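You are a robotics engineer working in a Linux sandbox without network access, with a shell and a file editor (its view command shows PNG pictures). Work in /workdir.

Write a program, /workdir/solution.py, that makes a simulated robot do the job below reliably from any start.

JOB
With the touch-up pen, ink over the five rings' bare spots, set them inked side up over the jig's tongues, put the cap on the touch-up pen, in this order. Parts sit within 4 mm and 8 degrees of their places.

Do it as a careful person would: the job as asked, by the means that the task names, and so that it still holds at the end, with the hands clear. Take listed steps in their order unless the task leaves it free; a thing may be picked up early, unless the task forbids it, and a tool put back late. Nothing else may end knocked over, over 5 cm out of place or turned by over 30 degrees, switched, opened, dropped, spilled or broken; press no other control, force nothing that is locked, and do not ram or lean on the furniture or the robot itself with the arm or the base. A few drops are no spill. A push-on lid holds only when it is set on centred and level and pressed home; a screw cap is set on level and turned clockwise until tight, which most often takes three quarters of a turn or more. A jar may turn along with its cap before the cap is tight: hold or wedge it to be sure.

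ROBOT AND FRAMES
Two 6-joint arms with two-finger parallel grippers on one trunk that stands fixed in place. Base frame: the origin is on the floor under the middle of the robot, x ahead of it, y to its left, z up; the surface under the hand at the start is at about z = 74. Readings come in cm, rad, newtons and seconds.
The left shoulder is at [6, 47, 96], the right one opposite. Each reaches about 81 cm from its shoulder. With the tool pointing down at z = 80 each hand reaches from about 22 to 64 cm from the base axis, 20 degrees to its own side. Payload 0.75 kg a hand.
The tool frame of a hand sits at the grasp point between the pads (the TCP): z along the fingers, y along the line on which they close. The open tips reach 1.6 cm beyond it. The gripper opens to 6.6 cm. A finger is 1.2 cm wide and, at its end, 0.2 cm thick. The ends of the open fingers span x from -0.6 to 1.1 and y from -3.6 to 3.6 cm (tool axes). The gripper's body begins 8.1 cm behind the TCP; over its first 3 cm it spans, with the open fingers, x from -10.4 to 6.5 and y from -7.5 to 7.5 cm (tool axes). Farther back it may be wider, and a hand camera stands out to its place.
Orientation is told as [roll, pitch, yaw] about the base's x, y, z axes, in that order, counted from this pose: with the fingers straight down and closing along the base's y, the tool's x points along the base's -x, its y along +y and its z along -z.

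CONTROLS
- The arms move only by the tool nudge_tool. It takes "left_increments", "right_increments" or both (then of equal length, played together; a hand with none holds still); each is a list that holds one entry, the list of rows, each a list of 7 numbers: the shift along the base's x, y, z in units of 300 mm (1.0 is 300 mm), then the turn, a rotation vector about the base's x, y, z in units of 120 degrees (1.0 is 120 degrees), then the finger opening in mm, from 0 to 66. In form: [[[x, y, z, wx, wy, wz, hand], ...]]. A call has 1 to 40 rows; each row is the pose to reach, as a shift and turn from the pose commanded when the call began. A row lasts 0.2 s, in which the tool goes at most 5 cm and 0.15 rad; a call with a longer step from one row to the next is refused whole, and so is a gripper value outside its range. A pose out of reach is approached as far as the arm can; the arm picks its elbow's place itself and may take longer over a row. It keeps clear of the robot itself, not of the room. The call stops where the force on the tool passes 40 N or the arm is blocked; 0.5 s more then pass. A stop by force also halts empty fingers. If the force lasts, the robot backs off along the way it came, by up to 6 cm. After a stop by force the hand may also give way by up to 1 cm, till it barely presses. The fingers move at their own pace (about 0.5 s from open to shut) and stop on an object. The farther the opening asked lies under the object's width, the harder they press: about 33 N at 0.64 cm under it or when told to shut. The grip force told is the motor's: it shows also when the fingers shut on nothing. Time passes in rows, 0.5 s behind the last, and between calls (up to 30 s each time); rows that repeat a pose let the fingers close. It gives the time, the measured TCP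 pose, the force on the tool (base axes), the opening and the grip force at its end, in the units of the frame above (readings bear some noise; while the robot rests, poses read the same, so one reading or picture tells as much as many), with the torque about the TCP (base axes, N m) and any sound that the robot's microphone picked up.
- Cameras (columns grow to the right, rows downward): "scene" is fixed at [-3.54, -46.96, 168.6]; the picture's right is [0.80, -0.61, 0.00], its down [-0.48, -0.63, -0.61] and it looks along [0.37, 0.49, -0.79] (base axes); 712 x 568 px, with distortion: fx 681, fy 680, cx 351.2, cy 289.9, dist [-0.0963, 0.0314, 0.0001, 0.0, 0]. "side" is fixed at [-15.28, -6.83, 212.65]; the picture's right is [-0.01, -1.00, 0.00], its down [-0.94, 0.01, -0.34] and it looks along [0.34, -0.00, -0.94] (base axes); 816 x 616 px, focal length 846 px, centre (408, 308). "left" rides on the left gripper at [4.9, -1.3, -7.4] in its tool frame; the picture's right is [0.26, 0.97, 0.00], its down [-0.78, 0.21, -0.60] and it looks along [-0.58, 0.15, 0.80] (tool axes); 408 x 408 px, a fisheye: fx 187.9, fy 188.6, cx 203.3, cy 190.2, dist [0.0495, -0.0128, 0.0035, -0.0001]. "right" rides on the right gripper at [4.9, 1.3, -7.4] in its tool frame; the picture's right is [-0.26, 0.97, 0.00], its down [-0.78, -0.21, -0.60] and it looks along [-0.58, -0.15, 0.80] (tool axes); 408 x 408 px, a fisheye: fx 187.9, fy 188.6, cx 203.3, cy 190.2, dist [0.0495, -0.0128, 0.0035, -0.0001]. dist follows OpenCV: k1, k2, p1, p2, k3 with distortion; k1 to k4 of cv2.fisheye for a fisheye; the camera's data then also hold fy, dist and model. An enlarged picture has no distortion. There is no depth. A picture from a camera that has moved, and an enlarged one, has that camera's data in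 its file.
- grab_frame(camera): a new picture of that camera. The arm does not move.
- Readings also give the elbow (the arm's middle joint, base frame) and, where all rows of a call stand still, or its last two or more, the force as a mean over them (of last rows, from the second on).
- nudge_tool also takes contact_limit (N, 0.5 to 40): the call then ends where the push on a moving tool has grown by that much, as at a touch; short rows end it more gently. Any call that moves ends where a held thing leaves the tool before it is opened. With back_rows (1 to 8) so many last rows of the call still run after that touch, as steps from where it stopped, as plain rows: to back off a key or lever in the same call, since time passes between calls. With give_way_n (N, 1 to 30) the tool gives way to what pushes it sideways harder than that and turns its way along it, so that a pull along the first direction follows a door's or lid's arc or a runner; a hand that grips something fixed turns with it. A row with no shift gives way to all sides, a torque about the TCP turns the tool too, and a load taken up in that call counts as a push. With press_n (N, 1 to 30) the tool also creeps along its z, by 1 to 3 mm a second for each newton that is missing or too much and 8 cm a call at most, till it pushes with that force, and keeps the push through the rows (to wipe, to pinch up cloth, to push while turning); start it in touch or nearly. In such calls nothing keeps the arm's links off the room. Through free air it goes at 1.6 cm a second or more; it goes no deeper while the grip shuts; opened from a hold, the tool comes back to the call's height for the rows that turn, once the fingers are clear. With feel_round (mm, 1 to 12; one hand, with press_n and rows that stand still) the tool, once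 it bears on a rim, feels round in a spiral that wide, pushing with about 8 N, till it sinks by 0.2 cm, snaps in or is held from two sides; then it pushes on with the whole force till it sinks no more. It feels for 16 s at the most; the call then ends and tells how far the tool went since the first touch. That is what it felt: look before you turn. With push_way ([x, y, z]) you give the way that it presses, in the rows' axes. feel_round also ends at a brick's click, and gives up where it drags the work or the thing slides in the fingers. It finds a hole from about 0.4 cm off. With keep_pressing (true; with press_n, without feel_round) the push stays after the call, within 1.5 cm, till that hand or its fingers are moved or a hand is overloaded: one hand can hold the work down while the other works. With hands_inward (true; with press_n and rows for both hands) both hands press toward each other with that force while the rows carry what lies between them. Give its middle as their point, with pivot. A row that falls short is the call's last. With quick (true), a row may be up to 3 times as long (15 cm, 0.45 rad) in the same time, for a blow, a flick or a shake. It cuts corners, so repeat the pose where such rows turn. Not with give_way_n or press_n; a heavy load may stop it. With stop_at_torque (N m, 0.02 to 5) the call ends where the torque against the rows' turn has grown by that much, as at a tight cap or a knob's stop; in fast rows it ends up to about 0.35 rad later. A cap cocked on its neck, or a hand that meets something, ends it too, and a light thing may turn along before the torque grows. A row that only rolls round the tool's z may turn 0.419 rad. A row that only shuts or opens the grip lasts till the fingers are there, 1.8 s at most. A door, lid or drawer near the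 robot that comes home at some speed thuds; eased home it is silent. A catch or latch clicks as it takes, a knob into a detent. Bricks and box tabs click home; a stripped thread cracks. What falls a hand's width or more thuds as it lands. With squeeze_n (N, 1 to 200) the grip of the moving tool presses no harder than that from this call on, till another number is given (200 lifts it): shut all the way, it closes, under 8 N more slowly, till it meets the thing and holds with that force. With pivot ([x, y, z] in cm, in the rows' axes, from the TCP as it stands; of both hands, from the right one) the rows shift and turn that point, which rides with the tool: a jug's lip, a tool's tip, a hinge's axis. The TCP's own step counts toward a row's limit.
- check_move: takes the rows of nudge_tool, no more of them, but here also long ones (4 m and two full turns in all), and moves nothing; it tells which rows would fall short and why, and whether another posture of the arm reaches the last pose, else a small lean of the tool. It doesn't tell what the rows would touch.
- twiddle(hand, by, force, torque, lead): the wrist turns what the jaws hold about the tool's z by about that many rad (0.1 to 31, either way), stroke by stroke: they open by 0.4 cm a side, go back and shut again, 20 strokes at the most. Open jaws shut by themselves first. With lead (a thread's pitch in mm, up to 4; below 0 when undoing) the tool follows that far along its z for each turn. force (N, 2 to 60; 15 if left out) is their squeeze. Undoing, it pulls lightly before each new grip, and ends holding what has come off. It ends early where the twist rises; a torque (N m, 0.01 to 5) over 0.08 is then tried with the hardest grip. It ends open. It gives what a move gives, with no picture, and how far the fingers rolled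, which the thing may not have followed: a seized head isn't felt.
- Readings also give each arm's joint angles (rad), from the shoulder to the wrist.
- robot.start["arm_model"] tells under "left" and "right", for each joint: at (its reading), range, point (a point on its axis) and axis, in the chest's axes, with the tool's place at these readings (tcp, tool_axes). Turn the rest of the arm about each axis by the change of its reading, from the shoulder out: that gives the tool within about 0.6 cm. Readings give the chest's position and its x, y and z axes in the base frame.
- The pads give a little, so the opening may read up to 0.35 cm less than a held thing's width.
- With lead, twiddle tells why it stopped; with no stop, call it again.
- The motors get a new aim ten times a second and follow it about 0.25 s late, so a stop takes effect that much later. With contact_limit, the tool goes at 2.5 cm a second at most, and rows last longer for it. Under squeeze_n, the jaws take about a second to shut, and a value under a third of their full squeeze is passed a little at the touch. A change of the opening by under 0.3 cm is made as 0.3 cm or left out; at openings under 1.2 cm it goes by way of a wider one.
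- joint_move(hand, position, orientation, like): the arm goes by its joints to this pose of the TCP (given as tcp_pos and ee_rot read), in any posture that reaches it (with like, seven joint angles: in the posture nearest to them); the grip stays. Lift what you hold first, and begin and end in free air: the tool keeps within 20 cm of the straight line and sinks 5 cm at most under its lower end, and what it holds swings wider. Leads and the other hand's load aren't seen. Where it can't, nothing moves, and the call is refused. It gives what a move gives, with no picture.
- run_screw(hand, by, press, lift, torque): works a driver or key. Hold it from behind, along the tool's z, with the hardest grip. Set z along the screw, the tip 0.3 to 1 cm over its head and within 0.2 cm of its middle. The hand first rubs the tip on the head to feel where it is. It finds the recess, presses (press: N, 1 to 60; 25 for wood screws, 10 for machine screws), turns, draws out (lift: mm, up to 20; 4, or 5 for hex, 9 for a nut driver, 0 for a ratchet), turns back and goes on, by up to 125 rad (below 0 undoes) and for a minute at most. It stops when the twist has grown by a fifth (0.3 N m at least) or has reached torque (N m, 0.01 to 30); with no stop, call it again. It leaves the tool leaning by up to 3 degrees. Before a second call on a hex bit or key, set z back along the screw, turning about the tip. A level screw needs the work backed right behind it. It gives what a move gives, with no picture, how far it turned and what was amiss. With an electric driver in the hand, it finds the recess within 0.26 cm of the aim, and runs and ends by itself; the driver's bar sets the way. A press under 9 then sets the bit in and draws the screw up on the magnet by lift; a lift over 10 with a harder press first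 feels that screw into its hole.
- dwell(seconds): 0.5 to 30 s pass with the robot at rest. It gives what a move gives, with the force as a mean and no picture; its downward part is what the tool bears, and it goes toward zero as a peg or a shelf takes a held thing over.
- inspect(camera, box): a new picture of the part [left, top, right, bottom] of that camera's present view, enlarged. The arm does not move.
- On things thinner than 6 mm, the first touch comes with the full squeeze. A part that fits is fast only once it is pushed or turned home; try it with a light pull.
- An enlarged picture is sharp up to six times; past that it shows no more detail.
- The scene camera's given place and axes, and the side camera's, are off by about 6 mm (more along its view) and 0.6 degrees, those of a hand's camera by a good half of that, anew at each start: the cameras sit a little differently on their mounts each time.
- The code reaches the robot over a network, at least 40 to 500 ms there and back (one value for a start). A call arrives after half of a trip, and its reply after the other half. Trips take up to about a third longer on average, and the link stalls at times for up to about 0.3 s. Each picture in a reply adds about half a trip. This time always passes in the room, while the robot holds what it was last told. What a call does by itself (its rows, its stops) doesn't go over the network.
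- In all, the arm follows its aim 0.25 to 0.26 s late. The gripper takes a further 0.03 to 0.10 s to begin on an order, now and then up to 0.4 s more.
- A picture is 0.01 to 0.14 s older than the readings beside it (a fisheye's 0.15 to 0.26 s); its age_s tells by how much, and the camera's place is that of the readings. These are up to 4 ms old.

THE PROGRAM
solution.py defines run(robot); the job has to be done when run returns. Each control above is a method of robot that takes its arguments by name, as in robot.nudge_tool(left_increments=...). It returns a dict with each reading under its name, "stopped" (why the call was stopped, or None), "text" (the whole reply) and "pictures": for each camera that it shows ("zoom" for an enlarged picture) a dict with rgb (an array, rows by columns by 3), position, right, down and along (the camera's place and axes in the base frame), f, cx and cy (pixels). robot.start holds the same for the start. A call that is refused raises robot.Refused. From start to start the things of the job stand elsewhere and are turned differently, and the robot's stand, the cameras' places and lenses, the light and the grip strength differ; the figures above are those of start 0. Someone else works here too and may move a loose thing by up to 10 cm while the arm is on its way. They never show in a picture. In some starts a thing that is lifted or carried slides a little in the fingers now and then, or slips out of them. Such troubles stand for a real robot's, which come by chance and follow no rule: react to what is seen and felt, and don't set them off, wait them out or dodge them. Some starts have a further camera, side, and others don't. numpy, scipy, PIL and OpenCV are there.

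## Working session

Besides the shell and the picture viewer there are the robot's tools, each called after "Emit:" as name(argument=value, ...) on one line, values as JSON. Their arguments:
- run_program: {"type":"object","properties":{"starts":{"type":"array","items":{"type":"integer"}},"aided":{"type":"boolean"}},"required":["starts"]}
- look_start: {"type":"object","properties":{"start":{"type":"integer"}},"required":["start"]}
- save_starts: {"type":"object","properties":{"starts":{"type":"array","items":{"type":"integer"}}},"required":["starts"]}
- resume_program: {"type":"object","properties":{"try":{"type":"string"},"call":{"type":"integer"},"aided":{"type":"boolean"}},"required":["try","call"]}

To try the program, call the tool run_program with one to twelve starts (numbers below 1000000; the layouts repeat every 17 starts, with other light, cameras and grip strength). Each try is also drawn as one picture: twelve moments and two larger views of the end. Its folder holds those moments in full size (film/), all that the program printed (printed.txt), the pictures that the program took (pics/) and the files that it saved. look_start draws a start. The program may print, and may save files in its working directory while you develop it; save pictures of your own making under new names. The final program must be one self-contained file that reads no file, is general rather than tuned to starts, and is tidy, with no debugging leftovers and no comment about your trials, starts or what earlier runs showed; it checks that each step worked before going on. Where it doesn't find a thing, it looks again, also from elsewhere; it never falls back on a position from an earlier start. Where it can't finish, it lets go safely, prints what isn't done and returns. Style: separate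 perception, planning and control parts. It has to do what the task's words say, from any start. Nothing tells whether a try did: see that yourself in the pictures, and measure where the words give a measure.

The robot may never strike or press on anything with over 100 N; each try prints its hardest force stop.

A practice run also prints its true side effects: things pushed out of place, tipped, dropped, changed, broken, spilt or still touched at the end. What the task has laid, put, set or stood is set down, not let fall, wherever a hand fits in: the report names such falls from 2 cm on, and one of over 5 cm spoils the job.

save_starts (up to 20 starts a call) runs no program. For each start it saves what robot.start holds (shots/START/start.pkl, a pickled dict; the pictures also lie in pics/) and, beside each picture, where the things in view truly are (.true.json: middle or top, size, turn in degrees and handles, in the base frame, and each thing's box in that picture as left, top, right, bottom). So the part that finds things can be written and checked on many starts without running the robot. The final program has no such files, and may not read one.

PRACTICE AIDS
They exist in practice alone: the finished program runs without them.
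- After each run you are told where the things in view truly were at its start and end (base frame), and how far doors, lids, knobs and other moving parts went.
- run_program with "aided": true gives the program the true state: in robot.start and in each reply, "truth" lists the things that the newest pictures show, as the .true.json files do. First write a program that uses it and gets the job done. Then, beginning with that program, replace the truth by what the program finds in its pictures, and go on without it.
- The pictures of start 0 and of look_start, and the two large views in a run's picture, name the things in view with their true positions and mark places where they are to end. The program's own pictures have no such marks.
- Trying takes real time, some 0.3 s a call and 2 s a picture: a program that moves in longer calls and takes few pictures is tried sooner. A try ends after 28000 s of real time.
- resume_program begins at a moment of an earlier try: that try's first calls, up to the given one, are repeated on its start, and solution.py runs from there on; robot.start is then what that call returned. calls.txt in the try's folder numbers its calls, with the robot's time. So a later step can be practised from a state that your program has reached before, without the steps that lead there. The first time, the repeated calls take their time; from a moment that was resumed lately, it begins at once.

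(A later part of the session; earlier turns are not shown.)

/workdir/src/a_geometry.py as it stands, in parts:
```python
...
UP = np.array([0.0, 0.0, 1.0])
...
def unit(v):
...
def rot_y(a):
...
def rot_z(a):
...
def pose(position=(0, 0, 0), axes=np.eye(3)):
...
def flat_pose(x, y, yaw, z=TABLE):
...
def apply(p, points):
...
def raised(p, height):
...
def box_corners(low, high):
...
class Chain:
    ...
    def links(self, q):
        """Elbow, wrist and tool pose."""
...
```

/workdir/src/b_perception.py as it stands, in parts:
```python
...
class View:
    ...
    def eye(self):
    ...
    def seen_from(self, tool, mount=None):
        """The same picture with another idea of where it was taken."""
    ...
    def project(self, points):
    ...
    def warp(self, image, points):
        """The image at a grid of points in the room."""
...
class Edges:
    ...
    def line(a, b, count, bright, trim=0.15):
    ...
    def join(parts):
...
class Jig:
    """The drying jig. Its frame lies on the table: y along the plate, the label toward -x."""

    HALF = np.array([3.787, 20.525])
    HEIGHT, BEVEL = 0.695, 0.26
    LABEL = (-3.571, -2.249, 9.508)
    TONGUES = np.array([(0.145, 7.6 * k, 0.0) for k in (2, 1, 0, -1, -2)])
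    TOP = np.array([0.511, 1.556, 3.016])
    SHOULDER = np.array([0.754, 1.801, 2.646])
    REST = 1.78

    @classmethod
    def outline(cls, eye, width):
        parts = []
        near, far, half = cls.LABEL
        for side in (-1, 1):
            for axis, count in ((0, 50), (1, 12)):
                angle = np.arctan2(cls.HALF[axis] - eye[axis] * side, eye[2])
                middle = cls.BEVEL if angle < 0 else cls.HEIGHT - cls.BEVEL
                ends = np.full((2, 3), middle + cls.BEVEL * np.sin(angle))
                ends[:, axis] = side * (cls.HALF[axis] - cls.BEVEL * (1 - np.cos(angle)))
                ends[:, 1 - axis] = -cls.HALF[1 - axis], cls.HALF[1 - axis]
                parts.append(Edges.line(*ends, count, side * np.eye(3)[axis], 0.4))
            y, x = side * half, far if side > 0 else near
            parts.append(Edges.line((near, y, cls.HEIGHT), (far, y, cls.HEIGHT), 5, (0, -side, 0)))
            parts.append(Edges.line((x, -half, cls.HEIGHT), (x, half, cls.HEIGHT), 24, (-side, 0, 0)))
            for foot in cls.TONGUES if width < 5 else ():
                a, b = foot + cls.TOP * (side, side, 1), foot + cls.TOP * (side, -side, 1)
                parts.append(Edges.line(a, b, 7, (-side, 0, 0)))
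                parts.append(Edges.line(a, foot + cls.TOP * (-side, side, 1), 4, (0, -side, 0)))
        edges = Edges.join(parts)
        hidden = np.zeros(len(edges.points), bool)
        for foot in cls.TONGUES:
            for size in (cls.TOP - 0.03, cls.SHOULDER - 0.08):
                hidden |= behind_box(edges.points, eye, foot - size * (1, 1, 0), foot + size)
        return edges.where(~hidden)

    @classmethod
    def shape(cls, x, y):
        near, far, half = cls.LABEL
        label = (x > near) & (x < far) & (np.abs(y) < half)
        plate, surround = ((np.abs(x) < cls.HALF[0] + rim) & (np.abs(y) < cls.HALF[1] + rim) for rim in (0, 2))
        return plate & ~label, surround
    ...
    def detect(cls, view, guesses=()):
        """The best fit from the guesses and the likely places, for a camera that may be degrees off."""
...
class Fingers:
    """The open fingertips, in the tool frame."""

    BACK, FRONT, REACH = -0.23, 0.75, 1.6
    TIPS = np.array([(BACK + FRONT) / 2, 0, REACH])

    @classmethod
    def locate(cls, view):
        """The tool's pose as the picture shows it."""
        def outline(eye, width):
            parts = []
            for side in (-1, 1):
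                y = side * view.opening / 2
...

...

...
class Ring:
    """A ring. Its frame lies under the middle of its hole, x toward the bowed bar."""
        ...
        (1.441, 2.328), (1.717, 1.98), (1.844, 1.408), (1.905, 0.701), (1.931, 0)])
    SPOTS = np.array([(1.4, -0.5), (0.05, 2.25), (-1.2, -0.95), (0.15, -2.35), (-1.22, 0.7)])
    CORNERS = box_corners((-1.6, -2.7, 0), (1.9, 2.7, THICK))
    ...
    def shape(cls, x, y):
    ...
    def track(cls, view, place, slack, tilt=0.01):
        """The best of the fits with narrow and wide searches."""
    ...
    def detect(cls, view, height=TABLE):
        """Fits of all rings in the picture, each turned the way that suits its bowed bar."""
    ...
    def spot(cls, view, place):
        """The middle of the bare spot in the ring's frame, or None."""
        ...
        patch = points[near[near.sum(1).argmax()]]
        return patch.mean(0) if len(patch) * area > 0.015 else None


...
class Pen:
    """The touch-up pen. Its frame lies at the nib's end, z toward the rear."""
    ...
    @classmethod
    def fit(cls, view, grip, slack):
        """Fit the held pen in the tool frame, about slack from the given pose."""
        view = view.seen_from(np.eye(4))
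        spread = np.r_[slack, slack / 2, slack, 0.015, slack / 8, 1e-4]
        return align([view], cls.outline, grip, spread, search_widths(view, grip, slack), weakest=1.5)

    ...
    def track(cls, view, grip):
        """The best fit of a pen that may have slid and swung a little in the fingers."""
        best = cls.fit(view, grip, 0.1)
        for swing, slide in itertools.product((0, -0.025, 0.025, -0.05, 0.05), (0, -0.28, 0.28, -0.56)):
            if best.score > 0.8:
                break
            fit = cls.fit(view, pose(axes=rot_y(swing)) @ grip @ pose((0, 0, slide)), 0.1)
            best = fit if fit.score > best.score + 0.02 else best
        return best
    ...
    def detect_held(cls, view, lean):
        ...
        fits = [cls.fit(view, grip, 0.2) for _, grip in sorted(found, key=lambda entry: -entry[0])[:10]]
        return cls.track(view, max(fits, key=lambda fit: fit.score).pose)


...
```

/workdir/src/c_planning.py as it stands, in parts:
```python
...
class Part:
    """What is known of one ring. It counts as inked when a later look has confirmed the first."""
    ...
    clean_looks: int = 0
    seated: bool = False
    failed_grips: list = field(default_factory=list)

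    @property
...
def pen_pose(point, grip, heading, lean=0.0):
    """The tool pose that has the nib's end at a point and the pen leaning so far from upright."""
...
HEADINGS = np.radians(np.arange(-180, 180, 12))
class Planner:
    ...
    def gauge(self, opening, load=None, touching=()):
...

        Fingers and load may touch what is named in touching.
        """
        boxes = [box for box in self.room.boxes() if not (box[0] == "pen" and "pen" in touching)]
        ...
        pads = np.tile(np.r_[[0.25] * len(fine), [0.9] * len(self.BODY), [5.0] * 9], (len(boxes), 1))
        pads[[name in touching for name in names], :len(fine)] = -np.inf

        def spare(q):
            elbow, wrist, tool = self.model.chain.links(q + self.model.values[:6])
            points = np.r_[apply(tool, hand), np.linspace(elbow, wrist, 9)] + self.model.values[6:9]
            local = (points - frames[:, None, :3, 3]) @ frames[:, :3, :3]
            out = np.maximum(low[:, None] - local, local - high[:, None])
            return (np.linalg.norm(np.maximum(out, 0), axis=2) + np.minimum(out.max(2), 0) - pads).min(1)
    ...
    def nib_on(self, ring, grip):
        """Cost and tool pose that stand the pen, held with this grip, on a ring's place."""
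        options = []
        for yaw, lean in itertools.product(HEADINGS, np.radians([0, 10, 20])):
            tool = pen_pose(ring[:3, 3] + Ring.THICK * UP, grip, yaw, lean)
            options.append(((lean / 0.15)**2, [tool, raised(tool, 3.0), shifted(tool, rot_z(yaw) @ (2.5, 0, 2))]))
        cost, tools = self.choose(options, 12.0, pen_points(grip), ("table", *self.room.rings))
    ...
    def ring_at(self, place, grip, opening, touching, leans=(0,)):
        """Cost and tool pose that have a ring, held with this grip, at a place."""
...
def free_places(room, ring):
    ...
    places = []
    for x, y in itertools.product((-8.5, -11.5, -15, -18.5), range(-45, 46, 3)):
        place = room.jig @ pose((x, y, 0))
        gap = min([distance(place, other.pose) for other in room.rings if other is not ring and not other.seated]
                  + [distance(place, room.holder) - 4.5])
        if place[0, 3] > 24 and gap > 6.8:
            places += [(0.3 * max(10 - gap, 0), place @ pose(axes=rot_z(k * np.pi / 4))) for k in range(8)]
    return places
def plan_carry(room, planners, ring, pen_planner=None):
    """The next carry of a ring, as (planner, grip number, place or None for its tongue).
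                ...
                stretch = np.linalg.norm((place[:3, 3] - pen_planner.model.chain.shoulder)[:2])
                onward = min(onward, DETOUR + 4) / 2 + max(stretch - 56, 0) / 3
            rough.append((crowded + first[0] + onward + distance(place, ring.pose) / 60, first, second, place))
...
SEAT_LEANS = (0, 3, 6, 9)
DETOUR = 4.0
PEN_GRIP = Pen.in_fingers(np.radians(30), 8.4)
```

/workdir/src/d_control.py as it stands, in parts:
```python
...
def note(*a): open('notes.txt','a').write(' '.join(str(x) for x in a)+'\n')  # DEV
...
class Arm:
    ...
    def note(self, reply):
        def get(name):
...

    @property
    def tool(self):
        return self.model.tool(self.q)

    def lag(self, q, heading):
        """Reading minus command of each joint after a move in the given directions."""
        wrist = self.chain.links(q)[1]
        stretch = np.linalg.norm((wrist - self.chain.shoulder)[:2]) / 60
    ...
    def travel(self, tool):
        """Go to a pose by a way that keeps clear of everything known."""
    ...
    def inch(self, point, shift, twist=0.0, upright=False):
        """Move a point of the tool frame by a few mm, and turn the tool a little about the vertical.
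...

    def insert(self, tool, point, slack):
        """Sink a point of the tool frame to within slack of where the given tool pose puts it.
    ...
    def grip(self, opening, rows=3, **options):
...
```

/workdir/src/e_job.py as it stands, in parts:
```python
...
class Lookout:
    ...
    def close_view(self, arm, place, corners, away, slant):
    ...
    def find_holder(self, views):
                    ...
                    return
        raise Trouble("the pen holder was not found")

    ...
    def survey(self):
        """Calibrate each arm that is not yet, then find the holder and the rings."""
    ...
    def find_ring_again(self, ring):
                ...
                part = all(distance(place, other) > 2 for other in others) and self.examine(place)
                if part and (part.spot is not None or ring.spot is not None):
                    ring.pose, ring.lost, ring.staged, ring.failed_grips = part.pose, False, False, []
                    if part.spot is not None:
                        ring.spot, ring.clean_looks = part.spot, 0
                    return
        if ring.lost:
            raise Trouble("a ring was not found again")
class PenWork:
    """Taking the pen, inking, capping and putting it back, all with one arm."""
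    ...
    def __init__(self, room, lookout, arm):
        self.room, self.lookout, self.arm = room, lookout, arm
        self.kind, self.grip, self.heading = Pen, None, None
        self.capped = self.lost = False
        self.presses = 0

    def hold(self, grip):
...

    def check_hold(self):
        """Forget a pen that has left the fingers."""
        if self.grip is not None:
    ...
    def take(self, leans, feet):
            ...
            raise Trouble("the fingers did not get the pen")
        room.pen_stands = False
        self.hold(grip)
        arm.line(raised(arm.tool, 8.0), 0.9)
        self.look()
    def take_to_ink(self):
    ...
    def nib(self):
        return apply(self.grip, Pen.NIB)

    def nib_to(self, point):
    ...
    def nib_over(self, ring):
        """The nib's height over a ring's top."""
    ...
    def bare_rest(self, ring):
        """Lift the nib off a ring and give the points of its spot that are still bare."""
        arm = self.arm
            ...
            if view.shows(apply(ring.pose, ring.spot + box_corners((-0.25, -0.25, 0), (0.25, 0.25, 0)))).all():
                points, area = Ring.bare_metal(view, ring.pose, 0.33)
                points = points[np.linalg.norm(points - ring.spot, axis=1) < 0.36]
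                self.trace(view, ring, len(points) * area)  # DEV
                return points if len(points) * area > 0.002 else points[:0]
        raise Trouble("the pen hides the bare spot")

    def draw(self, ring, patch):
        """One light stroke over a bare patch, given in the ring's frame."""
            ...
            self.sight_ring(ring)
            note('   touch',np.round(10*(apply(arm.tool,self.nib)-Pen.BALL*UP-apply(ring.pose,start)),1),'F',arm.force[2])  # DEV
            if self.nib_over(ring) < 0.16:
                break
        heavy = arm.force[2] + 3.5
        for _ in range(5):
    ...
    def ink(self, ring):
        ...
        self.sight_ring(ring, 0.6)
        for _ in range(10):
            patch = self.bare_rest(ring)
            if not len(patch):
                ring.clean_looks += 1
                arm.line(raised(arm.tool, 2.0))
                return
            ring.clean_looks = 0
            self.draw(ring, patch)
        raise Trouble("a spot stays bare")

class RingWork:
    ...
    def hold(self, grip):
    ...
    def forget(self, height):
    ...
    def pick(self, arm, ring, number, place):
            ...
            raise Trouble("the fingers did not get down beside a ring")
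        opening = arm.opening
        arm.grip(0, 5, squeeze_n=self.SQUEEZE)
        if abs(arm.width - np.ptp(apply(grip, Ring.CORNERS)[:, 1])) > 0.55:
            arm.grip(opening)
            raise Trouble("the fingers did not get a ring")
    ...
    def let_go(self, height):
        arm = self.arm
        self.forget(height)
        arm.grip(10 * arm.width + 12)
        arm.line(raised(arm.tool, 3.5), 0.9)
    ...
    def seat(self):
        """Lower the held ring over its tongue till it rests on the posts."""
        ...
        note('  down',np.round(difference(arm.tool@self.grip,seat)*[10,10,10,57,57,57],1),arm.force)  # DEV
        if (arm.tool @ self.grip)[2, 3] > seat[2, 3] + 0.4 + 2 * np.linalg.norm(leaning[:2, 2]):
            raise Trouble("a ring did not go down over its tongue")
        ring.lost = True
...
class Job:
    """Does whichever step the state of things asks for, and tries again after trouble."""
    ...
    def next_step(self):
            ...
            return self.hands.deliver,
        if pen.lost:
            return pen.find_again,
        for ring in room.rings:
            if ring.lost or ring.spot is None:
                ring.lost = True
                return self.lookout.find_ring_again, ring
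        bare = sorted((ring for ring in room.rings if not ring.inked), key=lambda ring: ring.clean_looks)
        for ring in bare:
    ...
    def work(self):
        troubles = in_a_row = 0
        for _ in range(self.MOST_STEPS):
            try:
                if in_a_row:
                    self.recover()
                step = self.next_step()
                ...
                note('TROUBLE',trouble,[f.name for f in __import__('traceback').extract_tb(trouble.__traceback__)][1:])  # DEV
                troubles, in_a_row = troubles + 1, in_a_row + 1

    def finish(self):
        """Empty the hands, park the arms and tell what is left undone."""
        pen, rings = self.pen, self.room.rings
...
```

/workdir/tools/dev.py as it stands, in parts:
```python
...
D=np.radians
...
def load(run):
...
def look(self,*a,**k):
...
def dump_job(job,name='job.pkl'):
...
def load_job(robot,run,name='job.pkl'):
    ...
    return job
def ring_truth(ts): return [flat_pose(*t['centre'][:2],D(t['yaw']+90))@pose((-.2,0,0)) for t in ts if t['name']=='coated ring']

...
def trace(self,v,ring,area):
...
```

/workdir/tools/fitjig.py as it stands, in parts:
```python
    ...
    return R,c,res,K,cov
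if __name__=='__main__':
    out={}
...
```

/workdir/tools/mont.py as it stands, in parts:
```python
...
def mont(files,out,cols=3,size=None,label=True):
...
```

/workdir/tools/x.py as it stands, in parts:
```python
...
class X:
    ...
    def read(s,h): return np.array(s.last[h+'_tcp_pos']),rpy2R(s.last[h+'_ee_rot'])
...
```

View /tmp/m.png

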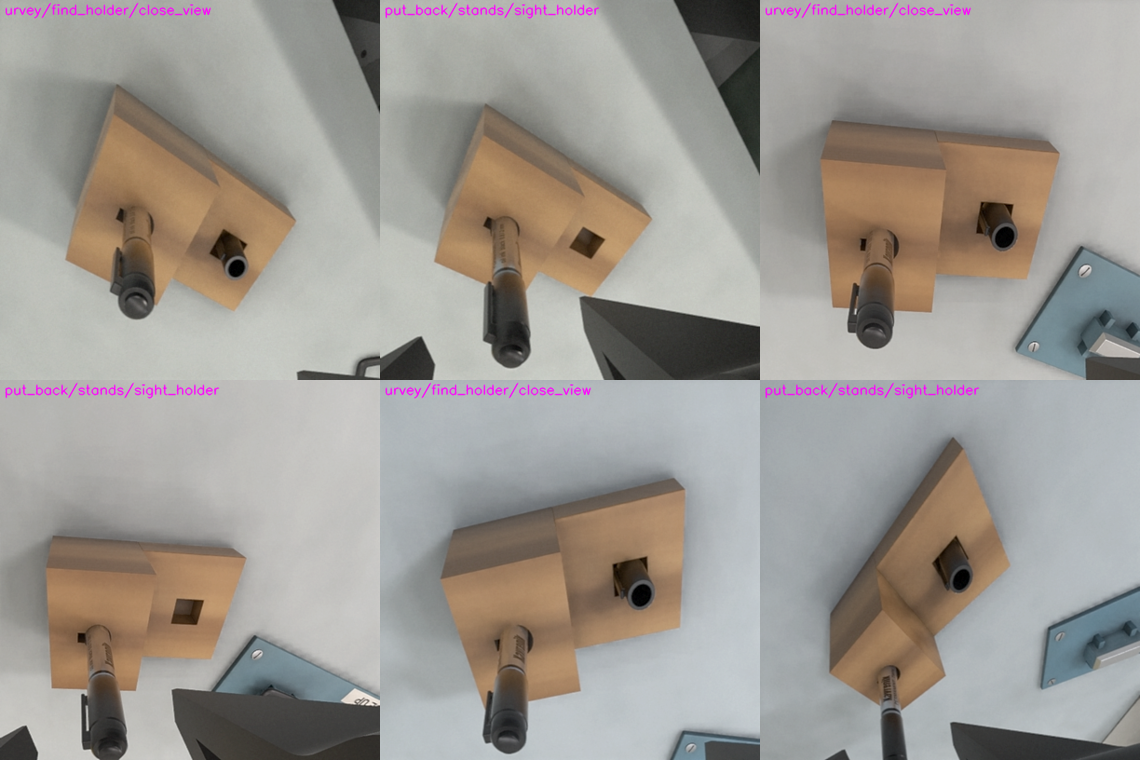

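```bash
cd /workdir; python - <<'E'
p='src/b_perception.py'; s=open(p).read()
a=s.index('    @classmethod\n    def bare_metal'); b=s.index('    @classmethod\n    def spot')
s=s[:a]+'''    @classmethod
    def bare_metal(cls, view, place, brightness=0.4):
        """Points of the ring's top that show as a bright island, in its frame, and the area each stands for.

        The table beside the ring and the sheen along its bars are long, and so are left out.
        """
        step = 0.025
        x, y = np.meshgrid(np.arange(-2.6, 2.9, step), np.arange(-3.6, 3.6, step))
        local = np.stack([x, y, np.full_like(x, cls.THICK)], -1)
        loop = np.r_[cls.HALF_OUTLINE, cls.HALF_OUTLINE[-2::-1] * (1, -1)]
        body = cv2.fillPoly(np.zeros(x.shape, np.uint8), [np.int32((loop - local[0, 0, :2]) / step + 0.5)], 1)
        around = cv2.distanceTransform(1 - body, cv2.DIST_L2, 3) * step > 0.6
        body[(np.abs(x) < cls.HOLE[0]) & (np.abs(y) < cls.HOLE[1])] = 0
        top = cv2.distanceTransform(body, cv2.DIST_L2, 5) * step > 0.14
        grid = apply(place, local)
        grey, seen = view.warp(view.grey, grid), view.warp(view.clear, grid) > 0
        if not (top & seen).any() or not (around & seen).any():
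            return local[:0, 0], step**2
        lines = (np.ones((1, 33)), np.ones((33, 1)), np.eye(23), np.eye(23)[::-1])
        island = grey - np.max([cv2.morphologyEx(grey, cv2.MORPH_OPEN, line.astype(np.uint8)) for line in lines], 0)
        contrast = np.median(grey[around & seen]) - np.median(grey[top & seen])
        return local[top & seen & (island > brightness * contrast)], step**2

'''+s[b:]
open(p,'w').write(s)
E
cat > /tmp/t5.py <<'E'
import sys; sys.path.insert(0,'/workdir/tools')
from dev import *
print([t for e in load('038_start2')['log'][:30] for t in e['truth'] if t['name']=='pen cap'][:1])
for s in (1,2,3,4):
    L=load(f'038_start{s}')['log']; out=[]; out2=[]
    for i,e in enumerate(L[:200]):
        if e['tag'].startswith('bare_rest') or e['tag'].endswith('examine/close_view'):
            v=e['view']; fits=Ring.detect(v)
            if not fits: out.append(f'{i}:-'); continue
            c=np.array(v.rgb.shape[:2])/2
            f=min(fits,key=lambda f:np.linalg.norm(v.project(f.pose[:3,3])-c))
            ar=[]
            for th in (.15,.25,.4):
                p,a=Ring.bare_metal(v,f.pose,th); ar.append('%.1f'%(100*a*len(p)))
            (out if e['tag'].startswith('bare') else out2).append(f'{i}:'+'/'.join(ar))
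    print(s,'ink',' '.join(out)); print('  examine',' '.join(out2))
E
python /tmp/t5.py
```

```text
[{'name': 'pen cap', 'centre': [44.9, -12.8, 76.5], 'size': [1.6, 1.3, 4.1], 'yaw': -72.0, 'tilt': 180, 'foot_top_z': [74.5, 78.6]}]
1 ink 62:14.5/10.3/8.1 65:4.2/1.4/0.0 67:13.9/9.8/8.2 70:13.2/8.8/7.3 73:13.1/7.6/6.6 76:11.8/7.8/6.4 79:10.7/6.6/5.4 82:10.8/6.3/5.3 83:8.3/5.4/4.6 86:10.9/6.4/5.4 89:- 92:5.9/2.7/1.8 95:3.2/0.0/0.0 97:12.3/8.6/7.2 100:6.6/3.6/2.8 103:3.2/0.5/0.0 105:10.4/7.9/6.6 108:3.8/2.1/1.4 111:1.4/0.3/0.0 113:9.8/8.1/7.4 119:6.3/4.3/2.3 122:3.1/1.4/0.0 124:4.3/0.8/0.0 126:3.1/0.0/0.0 128:10.7/1.8/0.0 130:2.8/0.6/0.0 132:2.6/0.9/0.0
  examine 23:15.6/10.7/8.2 24:10.0/7.4/6.9 25:8.8/7.4/6.8 26:8.7/6.3/5.3 27:10.3/7.3/6.9 37:7.9/5.7/5.3 40:8.9/6.3/5.3 47:7.0/5.6/5.1 117:3.2/2.3/1.9
2 ink 42:15.6/10.9/7.3 45:13.4/8.9/5.3 48:10.7/6.6/3.3 51:6.6/2.6/0.0 53:13.2/9.4/8.5 56:3.5/1.9/1.5 59:1.4/0.0/0.0 61:9.6/8.7/7.4 64:3.8/2.8/2.4 67:0.0/0.0/0.0 69:15.9/10.3/5.5 72:15.3/9.1/4.5 75:10.5/4.4/0.1 77:10.1/8.2/7.1 80:7.5/5.1/3.3 83:2.3/0.6/0.0 85:7.8/2.9/0.0 87:1.1/0.0/0.0 89:0.0/0.0/0.0 91:6.3/2.6/0.0 93:1.9/0.7/0.0
  examine 23:13.4/9.2/7.3 24:9.4/8.5/7.5 25:9.9/8.6/7.3 26:8.9/6.6/5.5 27:12.8/9.4/7.8
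3 ink 47:12.2/10.3/8.6 50:0.8/0.1/0.0 52:16.8/10.5/7.3 55:9.4/3.6/1.3 58:7.0/1.9/0.0 60:18.6/11.3/7.1 63:10.4/5.8/3.0 66:7.4/2.4/0.0 68:7.3/6.6/5.8 71:0.4/0.0/0.0 73:12.0/9.4/7.6 76:8.2/5.1/3.6 79:2.9/1.1/0.0 81:0.8/0.1/0.0 83:2.4/0.8/0.0 86:6.4/1.6/0.0 88:7.2/2.2/0.0 91:7.0/1.3/0.0 94:6.5/1.5/0.0 97:6.9/2.1/0.0 100:6.6/0.9/0.0 103:6.9/0.9/0.0 106:7.0/0.8/0.0 109:6.1/0.0/0.0 112:5.9/0.3/0.0 115:5.1/0.0/0.0 130:1.1/0.1/0.0 133:1.3/0.2/0.0 136:1.3/0.4/0.0 139:2.5/0.9/0.0 142:1.3/0.4/0.0 145:1.0/0.2/0.0 148:1.2/0.3/0.0 151:0.6/0.0/0.0 154:0.4/0.0/0.0 157:0.9/0.1/0.0 161:7.2/3.4/0.0 164:7.6/3.4/0.0 167:7.5/3.6/0.0 170:7.3/3.2/0.0 173:7.3/3.0/0.0 176:7.0/2.2/0.0 179:7.3/2.6/0.0 182:6.9/2.5/0.0 185:6.6/2.3/0.0 188:5.3/1.6/0.0 195:4.4/2.3/0.0 198:5.8/2.8/0.0
  examine 23:11.3/9.3/7.8 24:10.6/7.6/6.8 25:8.9/7.6/7.1 26:7.5/6.1/5.5 27:10.3/7.5/6.7 119:1.5/0.0/0.0 120:1.9/0.0/0.0 192:1.3/0.0/0.0 193:0.9/0.0/0.0
4 ink 50:19.0/12.4/9.2 53:6.8/5.8/4.9 56:6.5/5.9/4.9 59:- 61:9.8/8.3/7.6 62:12.6/9.3/7.5 65:8.0/5.3/4.6 68:1.3/0.1/0.0 70:18.5/12.6/8.6 73:14.8/10.8/8.1 76:23.8/11.5/9.0 79:13.9/9.3/7.1 81:15.4/11.5/6.9 84:8.4/5.9/3.0 87:7.6/4.8/1.5 89:11.6/9.3/7.9 92:0.5/0.0/0.0 95:0.6/0.0/0.0 98:0.9/0.0/0.0 101:1.4/0.0/0.0 104:1.2/0.0/0.0 107:0.8/0.0/0.0 110:0.1/0.0/0.0 113:1.0/0.0/0.0 116:0.8/0.0/0.0 120:2.5/0.1/0.0 122:4.1/1.8/0.2 124:6.2/2.2/0.0 126:7.9/3.2/0.0 128:13.4/7.3/1.8 130:2.1/0.0/0.0 167:6.8/2.4/0.0 169:6.4/2.4/0.0 184:6.0/1.3/0.0 185:3.0/0.0/0.0 187:5.8/1.9/0.0
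  examine 23:11.9/9.5/7.9 24:13.1/10.1/8.1 25:11.3/9.9/7.9 26:11.7/8.2/6.3 27:12.3/9.6/8.3 40:10.3/9.3/7.9 146:3.4/0.5/0.0 147:0.0/0.0/0.0 155:4.3/1.2/0.0 156:2.4/0.3/0.0 158:3.8/1.1/0.0 159:2.3/0.1/0.0 161:3.3/1.1/0.0 162:1.3/0.0/0.0 176:2.9/0.7/0.0 177:1.3/0.0/0.0 194:2.6/0.7/0.0 195:1.5/0.0/0.0
```

```bash
cd /workdir; cat > /tmp/t5.py <<'E'
import sys; sys.path.insert(0,'/workdir/tools')
from dev import *
for s in (1,2,3,4):
    job=pickle.load(open(f'runs/038_start{s}/survey.pkl','rb')); S=np.array([r.spot for r in job.room.rings]); print(np.round(S[:,:2],2).tolist())
    L=load(f'038_start{s}')['log']; out=[]
    for i,e in enumerate(L[:135]):
        if e['tag'].startswith('bare_rest'):
            v=e['view']; fits=Ring.detect(v)
            if not fits: out.append(f'{i}:-'); continue
            c=np.array(v.rgb.shape[:2])/2
            f=min(fits,key=lambda f:np.linalg.norm(v.project(f.pose[:3,3])-c))
            ar=[]
            for th in (.2,.3,.4):
                p,a=Ring.bare_metal(v,f.pose,th)
                ar.append('%.1f'%max(100*a*(np.linalg.norm((p-sp)[:,:2]/((.34,.2) if abs(sp[1])>1.9 else (.2,.34)),axis=1)<1).sum() for sp in S))
            out.append(f'{i}:'+'/'.join(ar))
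    print(s,'ink',' '.join(out))
E
python /tmp/t5.py
```

```text
[[-1.19, 0.71], [0.11, -2.25], [-1.19, -0.89], [1.35, -0.5], [-0.08, 2.25]]
1 ink 62:9.7/8.6/8.1 65:0.0/0.0/0.0 67:10.4/9.1/8.2 70:9.3/8.1/7.3 73:8.4/7.2/6.6 76:8.0/7.1/6.4 79:6.8/5.9/5.4 82:6.6/5.9/5.3 83:3.5/2.8/2.8 86:6.9/6.1/5.4 89:- 92:2.8/2.2/1.8 95:0.0/0.0/0.0 97:8.3/7.8/7.2 100:3.8/2.9/2.8 103:0.0/0.0/0.0 105:8.1/7.4/6.6 108:2.4/1.7/1.4 111:0.0/0.0/0.0 113:8.5/7.7/7.4 119:3.0/2.4/2.3 122:0.0/0.0/0.0 124:0.0/0.0/0.0 126:0.0/0.0/0.0 128:0.0/0.0/0.0 130:0.0/0.0/0.0 132:0.0/0.0/0.0
[[-1.19, -0.9], [-1.19, 0.7], [-0.09, 2.25], [1.35, -0.5], [0.11, -2.25]]
2 ink 42:8.3/7.8/7.3 45:6.1/5.6/5.3 48:3.7/3.5/3.3 51:0.0/0.0/0.0 53:9.6/9.1/8.5 56:2.1/1.8/1.5 59:0.0/0.0/0.0 61:9.1/8.3/7.4 64:3.4/2.7/2.4 67:0.0/0.0/0.0 69:5.9/5.4/5.3 72:5.3/4.9/4.5 75:0.3/0.0/0.0 77:7.8/7.7/7.1 80:4.4/3.9/3.3 83:0.0/0.0/0.0 85:0.1/0.0/0.0 87:0.0/0.0/0.0 89:0.0/0.0/0.0 91:0.0/0.0/0.0 93:0.0/0.0/0.0
[[-1.19, 0.7], [-1.19, -0.91], [0.11, -2.24], [1.35, -0.5], [-0.09, 2.24]]
3 ink 47:10.4/9.6/8.6 50:0.0/0.0/0.0 52:9.0/8.0/7.3 55:1.9/1.7/1.3 58:0.0/0.0/0.0 60:8.1/7.6/6.9 63:3.8/3.4/3.0 66:1.4/0.3/0.0 68:6.9/6.4/5.8 71:0.0/0.0/0.0 73:9.6/8.5/7.6 76:4.7/4.0/3.6 79:0.0/0.0/0.0 81:0.0/0.0/0.0 83:0.0/0.0/0.0 86:0.0/0.0/0.0 88:0.0/0.0/0.0 91:0.0/0.0/0.0 94:0.0/0.0/0.0 97:0.0/0.0/0.0 100:0.0/0.0/0.0 103:0.0/0.0/0.0 106:0.0/0.0/0.0 109:0.0/0.0/0.0 112:0.0/0.0/0.0 115:0.0/0.0/0.0 130:0.0/0.0/0.0 133:0.0/0.0/0.0
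[[-1.19, 0.7], [-1.18, -0.91], [0.11, -2.25], [1.35, -0.51], [-0.09, 2.26]]
4 ink 50:10.5/9.7/9.2 53:5.9/5.4/4.9 56:6.1/5.7/4.9 59:- 61:8.9/8.1/7.6 62:9.5/8.6/7.5 65:5.9/5.1/4.6 68:0.0/0.0/0.0 70:10.6/9.8/8.6 73:11.1/9.4/8.1 76:11.9/10.4/9.0 79:10.4/8.4/7.1 81:6.3/5.6/5.3 84:2.1/1.9/1.6 87:0.0/0.0/0.0 89:9.8/8.7/7.9 92:0.0/0.0/0.0 95:0.0/0.0/0.0 98:0.0/0.0/0.0 101:0.0/0.0/0.0 104:0.0/0.0/0.0 107:0.0/0.0/0.0 110:0.0/0.0/0.0 113:0.0/0.0/0.0 116:0.0/0.0/0.0 120:0.0/0.0/0.0 122:0.0/0.0/0.0 124:0.0/0.0/0.0 126:0.0/0.0/0.0 128:0.0/0.0/0.0 130:0.0/0.0/0.0
```

```bash
cd /workdir; python - <<'E'
def sub(p,*pairs):
    s=open(p).read()
    for a,b in pairs:
        assert s.count(a)==1,(p,a,s.count(a)); s=s.replace(a,b)
    open(p,'w').write(s)
open('tools/sub.py','w').write('''def sub(p,*pairs):
    s=open(p).read()
    for a,b in pairs:
        assert s.count(a)==1,(p,a,s.count(a)); s=s.replace(a,b)
    open(p,'w').write(s)
''')
sub('src/b_perception.py',
('SPOTS = np.array([(1.4, -0.5), (0.05, 2.25), (-1.2, -0.95), (0.15, -2.35), (-1.22, 0.7)])',
 'SPOTS = np.array([(1.35, -0.5), (-0.1, 2.25), (-1.2, -0.9), (0.1, -2.25), (-1.2, 0.7)])'),
('''        return patch.mean(0) if len(patch) * area > 0.015 else None
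''','''        return patch.mean(0) if len(patch) * area > 0.03 else None

    @classmethod
    def still_bare(cls, view, place, spot):
        """What is left of a known spot, which lies along its bar: its points and its area."""
        points, area = cls.bare_metal(view, place, 0.3)
        half = (0.34, 0.2) if abs(spot[1]) > cls.HOLE[1] else (0.2, 0.34)
        points = points[np.linalg.norm((points - spot)[:, :2] / half, axis=1) < 1]
        return points, len(points) * area
'''),
('''    def fit(cls, view, grip, slack):
        """Fit the held pen in the tool frame, about slack from the given pose."""
        view = view.seen_from(np.eye(4))
        spread = np.r_[slack, slack / 2, slack, 0.015, slack / 8, 1e-4]
''','''    def fit(cls, view, grip, slack, depth=None):
        """Fit the held pen in the tool frame, about slack from the given pose, or depth along the fingers."""
        view = view.seen_from(np.eye(4))
        spread = np.r_[slack, slack / 2, depth or slack, 0.015, slack / 8, 1e-4]
'''),
('''        """The best fit of a pen that may have slid and swung a little in the fingers."""
        best = cls.fit(view, grip, 0.1)
''','''        """The best fit of a pen that may have slid and swung a little in the fingers.

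        A picture tells the pen's distance poorly, so a pen that seems not to have moved keeps it.
        """
        best = cls.fit(view, grip, 0.1, 0.01)
'''),
('''            fit = cls.fit(view, pose(axes=rot_y(swing)) @ grip @ pose((0, 0, slide)), 0.1)
''','''            swung = pose(Fingers.PADS, rot_y(swing)) @ pose(-Fingers.PADS)
            fit = cls.fit(view, swung @ grip @ pose((0, 0, slide)), 0.1, 0.05)
'''),
('''    TIPS = np.array([(BACK + FRONT) / 2, 0, REACH])
''','''    TIPS = np.array([(BACK + FRONT) / 2, 0, REACH])
    PADS = TIPS - 0.7 * UP
'''),
('''        return cls.track(view, max(fits, key=lambda fit: fit.score).pose)
''','''        return cls.fit(view, max(fits, key=lambda fit: fit.score).pose, 0.1)
'''))
sub('src/c_planning.py',
('''    seated: bool = False
''','''    seated: bool = False
    troubles: int = 0
'''),
('''        Fingers and load may touch what is named in touching.
''','''        Fingers and load may touch what is named in touching. The robot's own platform counts
        where the motors read it, since the robot keeps clear of it by their readings.
'''),
('''        pads[[name in touching for name in names], :len(fine)] = -np.inf

        def spare(q):
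            elbow, wrist, tool = self.model.chain.links(q + self.model.values[:6])
''','''        pads[[name in touching for name in names], :len(fine)] = -np.inf
        platform = names.index("platform")

        def spare(q):
            elbow, wrist, tool = self.model.chain.links(q + self.model.values[:6])
            frames[platform] = pose(self.model.values[6:9], rot_z(self.model.values[0]))
'''),
('''        for yaw, lean in itertools.product(HEADINGS, np.radians([0, 10, 20])):
            tool = pen_pose(ring[:3, 3] + Ring.THICK * UP, grip, yaw, lean)
            options.append(((lean / 0.15)**2, [''','''        for yaw, lean in itertools.product(HEADINGS, np.radians([0, 4])):
            tool = pen_pose(ring[:3, 3] + Ring.THICK * UP, grip, yaw, lean)
            options.append(((lean / 0.06)**2, ['''),
('''    for x, y in itertools.product((-8.5, -11.5, -15, -18.5), range(-45, 46, 3)):
''','''    for x, y in itertools.product(np.arange(-8.5, -36, -3.4), range(-45, 46, 3)):
'''),
('''        if place[0, 3] > 24 and gap > 6.8:
''','''        if place[0, 3] > 25 and abs(place[1, 3]) < 33 and gap > 6.8:
'''),
('''onward = min(onward, DETOUR + 4) / 2 + max(stretch - 56, 0) / 3''','''onward = min(onward, DETOUR + 4) / 2 + max(stretch - 56, 0) / 2'''))
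sub('src/d_control.py',
('''    def insert(self, tool, point, slack):''','''    def ease(self):
        """Take the push off what the tool bears on, without lifting it."""
        self.inch(Fingers.TIPS, 0.05 * UP)

    def insert(self, tool, point, slack):'''))
sub('src/e_job.py',
('''                if part and (part.spot is not None or ring.spot is not None):
                    ring.pose, ring.lost, ring.staged, ring.failed_grips = part.pose, False, False, []
                    if part.spot is not None:
                        ring.spot, ring.clean_looks = part.spot, 0
                    return
''','''                if part and (part.spot is not None or ring.spot is not None):
                    ring.pose, ring.lost, ring.staged, ring.failed_grips = part.pose, False, False, []
                    if part.spot is not None and (ring.spot is None or np.linalg.norm(part.spot - ring.spot) < 0.5):
                        ring.spot, ring.clean_looks = part.spot, 0
                    return
'''),
('''        self.kind, self.grip, self.heading = Pen, None, None
        self.capped = self.lost = False
        self.presses = 0
''','''        self.kind, self.grip, self.first_grip, self.heading = Pen, None, PEN_GRIP, None
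        self.capped = self.lost = False
        self.presses, self.nearer = 0, 0.0
'''),
('''    def check_hold(self):
        """Forget a pen that has left the fingers."""''','''    @property
    def askew(self):
        """Whether the pen has slid or swung so far in the fingers that it should be taken anew."""
        return self.grip is not None and np.linalg.norm((self.grip - self.first_grip)[:3, 3]) > 1.2

    def check_hold(self):
        """Forget a pen that has left the fingers."""'''),
('''        room.pen_stands = False
        self.hold(grip)
''','''        room.pen_stands, self.first_grip, self.nearer = False, grip, 0.0
        self.hold(grip)
'''),
('''        return apply(self.grip, Pen.NIB)
''','''        """The nib's middle in the tool frame; the touches tell how much nearer it is than it looks."""
        nib = apply(self.grip, Pen.NIB)
        return nib + self.nearer * unit(self.arm.model.mount[:3, 3] - nib)
'''),
('''        """Lift the nib off a ring and give the points of its spot that are still bare."""''',
 '''        """Lift the nib off a ring and give the points of its spot that are still bare, and their area."""'''),
('''                points, area = Ring.bare_metal(view, ring.pose, 0.33)
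                points = points[np.linalg.norm(points - ring.spot, axis=1) < 0.36]
                self.trace(view, ring, len(points) * area)  # DEV
                return points if len(points) * area > 0.002 else points[:0]
''','''                self.trace(view, ring, Ring.still_bare(view, ring.pose, ring.spot)[1])  # DEV
                return Ring.still_bare(view, ring.pose, ring.spot)
'''),
(''''F',arm.force[2])  # DEV
            if self.nib_over(ring) < 0.16:
                break
''',''''F',arm.force[2],'nearer %.2f'%self.nearer)  # DEV
            if self.nib_over(ring) < 0.16:
                break
        self.nearer = np.clip(self.nearer - 0.8 * self.nib_over(ring), -0.3, 0.4)
'''),
('''        for _ in range(10):
            patch = self.bare_rest(ring)
            if not len(patch):
                ring.clean_looks += 1
                arm.line(raised(arm.tool, 2.0))
                return
            ring.clean_looks = 0
            self.draw(ring, patch)
''','''        for strokes in range(10):
            patch, area = self.bare_rest(ring)
            clean = area < 0.002 + 0.0007 * strokes + 0.002 * ring.clean_looks
            ring.clean_looks = ring.clean_looks + 1 if clean else 0
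            if clean or self.askew:
                arm.line(raised(arm.tool, 2.0))
                return
            self.draw(ring, patch)
'''),
('''        opening = arm.opening
        arm.grip(0, 5, squeeze_n=self.SQUEEZE)''','''        opening = arm.opening
        arm.ease()
        note('  eased',np.round(10*(apply(arm.tool,Fingers.TIPS)-tips),1),arm.force)  # DEV
        arm.grip(0, 5, squeeze_n=self.SQUEEZE)'''),
('''        self.forget(height)
        arm.grip(10 * arm.width + 12)''','''        arm.ease()
        self.forget(height)
        arm.grip(10 * arm.width + 12)'''),
('''        if (arm.tool @ self.grip)[2, 3] > seat[2, 3] + 0.4 + 2 * np.linalg.norm(leaning[:2, 2]):
''','''        short = (arm.tool @ self.grip)[2, 3] - seat[2, 3] - 2 * np.linalg.norm(leaning[:2, 2])
        if short > (0.4 if self.tries == 1 else Jig.SHOULDER[2] - Jig.REST + 0.1):
'''),
('''        if pen.lost:
            return pen.find_again,
        for ring in room.rings:
''','''        if pen.lost:
            return pen.find_again,
        if pen.askew:
            return pen.put_back,
        rings = sorted(room.rings, key=lambda ring: ring.troubles)
        for ring in rings:
'''),
('''        bare = sorted((ring for ring in room.rings if not ring.inked), key''','''        bare = sorted((ring for ring in rings if not ring.inked), key'''),
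('''        for ring in room.rings:
            if not ring.seated:
                return (self.fetch''','''        for ring in rings:
            if not ring.seated:
                return (self.fetch'''),
('''        for _ in range(self.MOST_STEPS):
            try:
''','''        for _ in range(self.MOST_STEPS):
            step = ()
            try:
'''),
('''                troubles, in_a_row = troubles + 1, in_a_row + 1
''','''                troubles, in_a_row = troubles + 1, in_a_row + 1
                for ring in step[1:]:
                    ring.troubles += 1
'''))
E
cat > tools/plansim.py <<'E'
"""offline: plan all carries of each layout with perfect execution"""
import sys,json,glob; sys.path.insert(0,'/workdir/tools')
from dev import *
def layout(s):
    T={}
    for f in glob.glob(f'/workdir/shots/{s}/pics/*.true.json'):
        d=json.load(open(f)); d=d if isinstance(d,list) else d.get('things',d)
        for t in d: T[(t['name'],round(t['centre'][0]),round(t['centre'][1]))]=t
    g=lambda n:[t for k,t in T.items() if k[0]==n]
    return g('drying jig')[0],g('pen holder')[0],g('coated ring')
class R: pass
def make(s,rng=None):
    r=R(); r.start=pickle.load(open(f'/workdir/shots/{s}/start.pkl','rb')); job=Job(r); room=job.room
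    j,h,rs=layout(s)
    room.jig=flat_pose(*j['centre'][:2],0); room.holder=flat_pose(*h['centre'][:2],D(h['yaw']))
    order=np.arange(5) if rng is None else rng.permutation(5)
    room.rings=[Part(p,np.r_[Ring.SPOTS[k],.5],int(k)) for k,p in sorted(zip(order,ring_truth(rs)),key=lambda e:e[1][1,3])]
    return job
def simulate(job):
    room=job.room; P=[a.planner for a in job.arms]; out=[]; ok=True
    def carry(r,pp):
        t=time.time(); plan=plan_carry(room,P,r,pp)
        if plan is None: out.append('r%d:NONE(%d,%d)'%(r.tongue,*r.pose[:2,3])); return False
        p,k,place=plan; to=room.seat(r.tongue) if place is None else place
        c=p.ring_at(r.pose,*p.GRIPS[k][1:],('table',r))[0]; c2=p.ring_at(to,*p.GRIPS[k][1:],('table','jig',r),SEAT_LEANS if place is None else (0,))[0]
        out.append('r%d%s%d%s[%.0f,%.0f]'%(r.tongue,'LR'[P.index(p)],k,'' if place is None else '(%d,%d)'%tuple(place[:2,3]),c,c2))
        r.pose=to; r.seated=place is None; return True
    for r in room.rings:
        for n in range(4):
            if P[1].nib_on(r.pose,PEN_GRIP)[0]<=DETOUR or not carry(r,P[1]) or n==0 and P[1].nib_on(r.pose,PEN_GRIP)[0]<np.inf: break
    room.pen_stands=False
    costs=[P[1].nib_on(r.pose,PEN_GRIP)[0] for r in room.rings]; out.append('ink'+str(np.round(costs,1))); ok=np.isfinite(costs).all()
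    room.pen_stands=True
    for n in range(16):
        todo=sorted((r for r in room.rings if not r.seated),key=lambda r:r.troubles)
        if todo and not carry(todo[0],None): todo[0].troubles+=1
    return ok and not todo,' '.join(out)
if __name__=='__main__':
    for s in map(int,sys.argv[1:]):
        t=time.time(); print(s,*simulate(make(s,np.random.default_rng(s))),'%.0fs'%(time.time()-t),flush=True)
E
(python tools/plansim.py 0 1 2 3 4 5 6 7 8 > /tmp/p1.txt 2>&1 &) ; python tools/plansim.py 9 10 11 12 13 14 15 16 > /tmp/p2.txt 2>&1; sleep 15; cat /tmp/p1.txt /tmp/p2.txt
```

```text
0 True r2L19(34,-2)[0,0] ink[0.6 0.5 0.4 0.1 0.2] r1R10[1,4] r4R7[1,0] r0L19[0,1] r3L20[1,1] r2L19[0,0] 1s
1 True r1L19(33,1)[0,0] r4L8(39,-5)[1,0] r0L19(36,10)[0,0] ink[0.  0.  0.2 0.2 0. ] r3L13[1,1] r2L19[0,1] r1L19[0,1] r4R9[1,2] r0L19[0,1] 1s
2 True r2L7(26,5)[0,0] r0L2(36,-7)[1,0] ink[0.5 0.4 0.1 0.2 0.3] r3R10[2,3] r1L20[0,1] r4R8[0,1] r2L7[0,1] r0L2[0,1] 1s
3 True r3L7(36,0)[0,0] r4L19(26,6)[0,0] r2L7(26,-6)[0,0] ink[0.4 0.4 0.2 0.2 0.4] r0L4[2,1] r1L6[0,1] r3L5[1,4] r4R10[1,4] r2L3[0,0] 3s
4 True r1L19(36,0)[0,0] r2L7(25,3)[0,0] r4L19(29,-3)[0,0] ink[0.6 1.  0.2 0.2 0.3] r3R7(29,-18)[0,0] r3L5[1,4] r0R15(39,9)[2,0] r0L7[0,1] r1L20[0,1] r2L21[1,3] r4R3[1,2] 3s
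5 True r4L7(36,-1)[0,0] ink[1.1 0.4 0.1 1.8 0.2] r0R9(39,8)[3,0] r0L19[0,1] r1L21[0,1] r2L7[0,1] r3L7[0,1] r4R8[0,1] 1s
6 True r2L19(26,3)[0,0] ink[0.3 0.1 0.  3.2 0.2] r3L2[0,1] r0L19[0,1] r4L22[1,3] r1L7[0,1] r2L19[0,0] 1s
7 True r2L19(26,-3)[0,0] r4L2(33,-9)[1,0] r1L19(33,9)[0,0] ink[0.2 0.1 0.4 0.4 0. ] r3L20[0,1] r0L20[0,1] r2L19[0,0] r4R7[0,1] r1L19[0,1] 2s
8 True r0L18(34,2)[0,0] r3L20(31,-4)[1,0] ink[0.3 0.3 0.1 0.1 0.3] r2R8(31,8)[0,0] r2L19[0,0] r4R7[0,1] r1L19[0,1] r0L19[0,1] r3L19[0,0] 1s
9 True r0L19(29,4)[0,0] r4L7(26,-5)[0,0] ink[0.5 0.2 0.4 0.2 0.4] r2R13(29,-17)[0,0] r2L4[0,2] r1R14(46,-2)[0,0] r1L3[0,0] r3R4[1,2] r0L20[0,1] r4R3[2,0] 2s
10 True r0L7(26,5)[0,0] r2L13(29,11)[0,0] ink[0.4 0.2 0.1 0.2 0. ] r4R8[1,1] r1L14[0,2] r3L7[0,1] r0L7[0,1] r2L19[0,1] 1s
11 True r1L18(28,6)[0,0] r4L12(34,9)[0,0] ink[0.3 0.  1.5 0.1 0. ] r0R8(28,-12)[0,1] r0L20[1,1] r2L20[1,1] r3L19[1,0] r1L19[0,1] r4L19[0,0] 1s
12 True r1L1(26,-4)[0,0] ink[2.5 0.2 0.  3.3 0.4] r0R3(33,11)[3,0] r0L19[0,1] r4R2[0,1] r2L7[0,1] r3L12[0,1] r1L20[0,1] 1s
13 True r3L2(31,-9)[0,0] r0L19(27,6)[0,0] ink[0.2 0.7 1.7 0.4 0.1] r4L20[0,1] r2L19[0,1] r1L7[0,1] r3L2[0,1] r0L19[0,1] 1s
14 True r3L7(27,-1)[0,0] r0L19(27,8)[0,0] ink[0.5 0.1 0.  0.3 0.1] r2R1(27,-10)[0,0] r2L20[0,1] r1L20[1,1] r4L4[1,3] r3L2[0,1] r0L19[0,1] 2s
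15 True r3L3(34,-10)[2,0] ink[0.4 0.1 0.2 0.  0.4] r1R7(27,-7)[0,0] r1L2[0,1] r4R7[0,1] r0L19[0,1] r2R10[2,2] r3R8[0,1] 1s
16 True r4L7(27,2)[0,0] r0L19(31,-4)[0,0] ink[0.6 0.5 0.2 0.2 0.3] r2R9[1,3] r1R1(31,-13)[0,0] r1L21[0,1] r3R12[0,1] r4R7[0,1] r0L19[0,1] 2s
```

```bash
cd /workdir; python - <<'E'
import sys; sys.path.insert(0,'tools')
from sub import sub
sub('src/c_planning.py',('''            places += [(0.3 * max(10 - gap, 0), place @''','''            cost = 0.3 * max(10 - gap, 0) + 0.25 * max(30 - place[0, 3], 0)
            places += [(cost, place @'''))
E
for s in 1 2 3 4; do t=$(grep -m2 STEP runs/038_start$s/notes.txt | tail -1); echo $s $t; done; grep -E " 12[5-7]\.[0-9] s" runs/038_start2/calls.txt; grep -E " 13[2-4]\.[0-9] s" runs/038_start1/calls.txt; grep -E " (129|130)\.[0-9] s" runs/038_start3/calls.txt; grep -E " 13[5-7]\.[0-9] s" runs/038_start4/calls.txt
cat > tools/exp.py <<'E'
from dev import *
@runner
def run(robot):
    job=load_job(robot,'038_start2','survey.pkl'); room=job.room
    for a in job.arms: a.reply={}
    pen=job.pen=PenWork(room,job.lookout,job.arms[1]); arm=pen.arm
    pen.take_to_ink()
    place=flat_pose(36,-28,0)
    arm.travel(raised(arm.planner.nib_on(place,pen.grip)[1],5))
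    arm.grip(20); pen.hold(None); arm.grip(66); arm.line(raised(arm.tool,8))
    for slant in (0.0,0.3,0.6):
        job.lookout.close_view(arm,place,box_corners((-12,-12,0),(12,12,1)),30,slant); arm.look()
    dump_job(job,'dropped.pkl')
E
```

```text
1 STEP stage 4 t 133.1 look 28
2 STEP stage 2 t 126.3 look 28
3 STEP stage 4 t 129.3 look 28
4 STEP stage 4 t 136.2 look 28
58 126.3 s nudge_tool
59 126.3 s inspect
58 133.1 s nudge_tool
59 133.2 s inspect
58 129.3 s nudge_tool
59 129.4 s inspect
57 136.2 s nudge_tool
58 136.3 s inspect
```

Emit:
resume_program(try="038_start2", call=59, aided=true)

```text
start 2: the program ran to its end; ended at 162 s after 24 calls; force stops 0; side effects: none; picture: runs/039_start2/film.png
truly, at the start (base frame, cm): touch-up pen middle [46.7, -18.8, 81.7], turned -72.0 degrees; drying jig middle [48.4, 14.0, 75.5], turned -90.0 degrees; coated ring middle [40.5, 16.0, 74.2], turned 164.0 degrees; coated ring middle [38.7, 2.5, 74.2], turned -115.0 degrees; coated ring middle [31.6, -15.1, 74.2], turned 29.0 degrees; coated ring middle [30.7, 24.1, 74.2], turned -61.0 degrees; coated ring middle [27.2, -4.2, 74.2], turned -124.0 degrees; pen cap middle [44.9, -12.8, 76.5], turned -72.0 degrees; pen holder middle [45.8, -15.6, 77.3], turned -72.0 degrees; drying leaflet middle [72.5, 8.8, 87.3], turned -94.0 degrees
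truly, at the end (base frame, cm): touch-up pen middle [32.5, -34.3, 74.6], turned 142.0 degrees; drying jig middle [48.4, 14.0, 75.5], turned -90.0 degrees; coated ring middle [40.5, 16.0, 74.2], turned 164.0 degrees; coated ring middle [38.7, 2.5, 74.2], turned -115.0 degrees; coated ring middle [31.6, -15.1, 74.2], turned 29.0 degrees; coated ring middle [30.7, 24.1, 74.2], turned -61.0 degrees; coated ring middle [27.2, -4.2, 74.2], turned -124.0 degrees; pen holder middle [45.8, -15.7, 77.3], turned -73.0 degrees; pen cap middle [45.0, -13.0, 76.5], turned -73.0 degrees; ring bundle middle [44.6, -54.0, 76.1], turned -75.0 degrees; raw slider middle [33.9, 84.5, 76.5], turned -90.0 degrees; raw rectangle ring middle [38.2, 84.5, 76.5], turned -90.0 degrees; tray left inner wall middle [42.6, -66.7, 74.1], turned to 0.0 degrees (shut 90.0, open 0.0); raw d-ring middle [42.5, 84.5, 76.6], turned -90.0 degrees
truly, parts that move: tray left inner wall turns from 90 (shut) to 0 (open) degrees: 0 at the start, 0 to 0 on the way, 0 at the end; tray left front ear turns from 90 (shut) to 0 (open) degrees: 0 at the start, 0 to 0 on the way, 0 at the end; tray left wall top turns from 90 (shut) to 0 (open) degrees: 0 at the start, 0 to 0 on the way, 0 at the end; tray left outer wall turns from 90 (shut) to 0 (open) degrees: 0 at the start, 0 to 0 on the way, 0 at the end; tray left back ear turns from 90 (shut) to 0 (open) degrees: 0 at the start, 0 to 0 on the way, 0 at the end
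```

```bash
cd /workdir; python - <<'E'
import sys; sys.path.insert(0,'/workdir/tools')
from dev import *
L=load('039_start2')['log'][3:]
print([t for t in L[-1]['truth'] if 'pen' in t['name']])
mont([draw(e['view'],scale=420/e['view'].rgb.shape[0],gamma=.9) for e in L],'/tmp/m.png',3)
E
```

```text
[{'name': 'touch-up pen', 'centre': [32.5, -34.3, 74.6], 'size': [1.6, 1.3, 14.1], 'yaw': 142.0, 'tilt': 91, 'foot_top_z': [73.5, 75.6]}, {'name': 'pen holder', 'centre': [45.8, -15.7, 77.3], 'size': [11.0, 6.0, 6.6], 'yaw': -73.0, 'tilt': 0, 'foot_top_z': [74.0, 80.6]}, {'name': 'pen cap', 'centre': [45.0, -13.0, 76.5], 'size': [1.6, 1.3, 4.1], 'yaw': -73.0, 'tilt': 180, 'foot_top_z': [74.5, 78.6]}]
```

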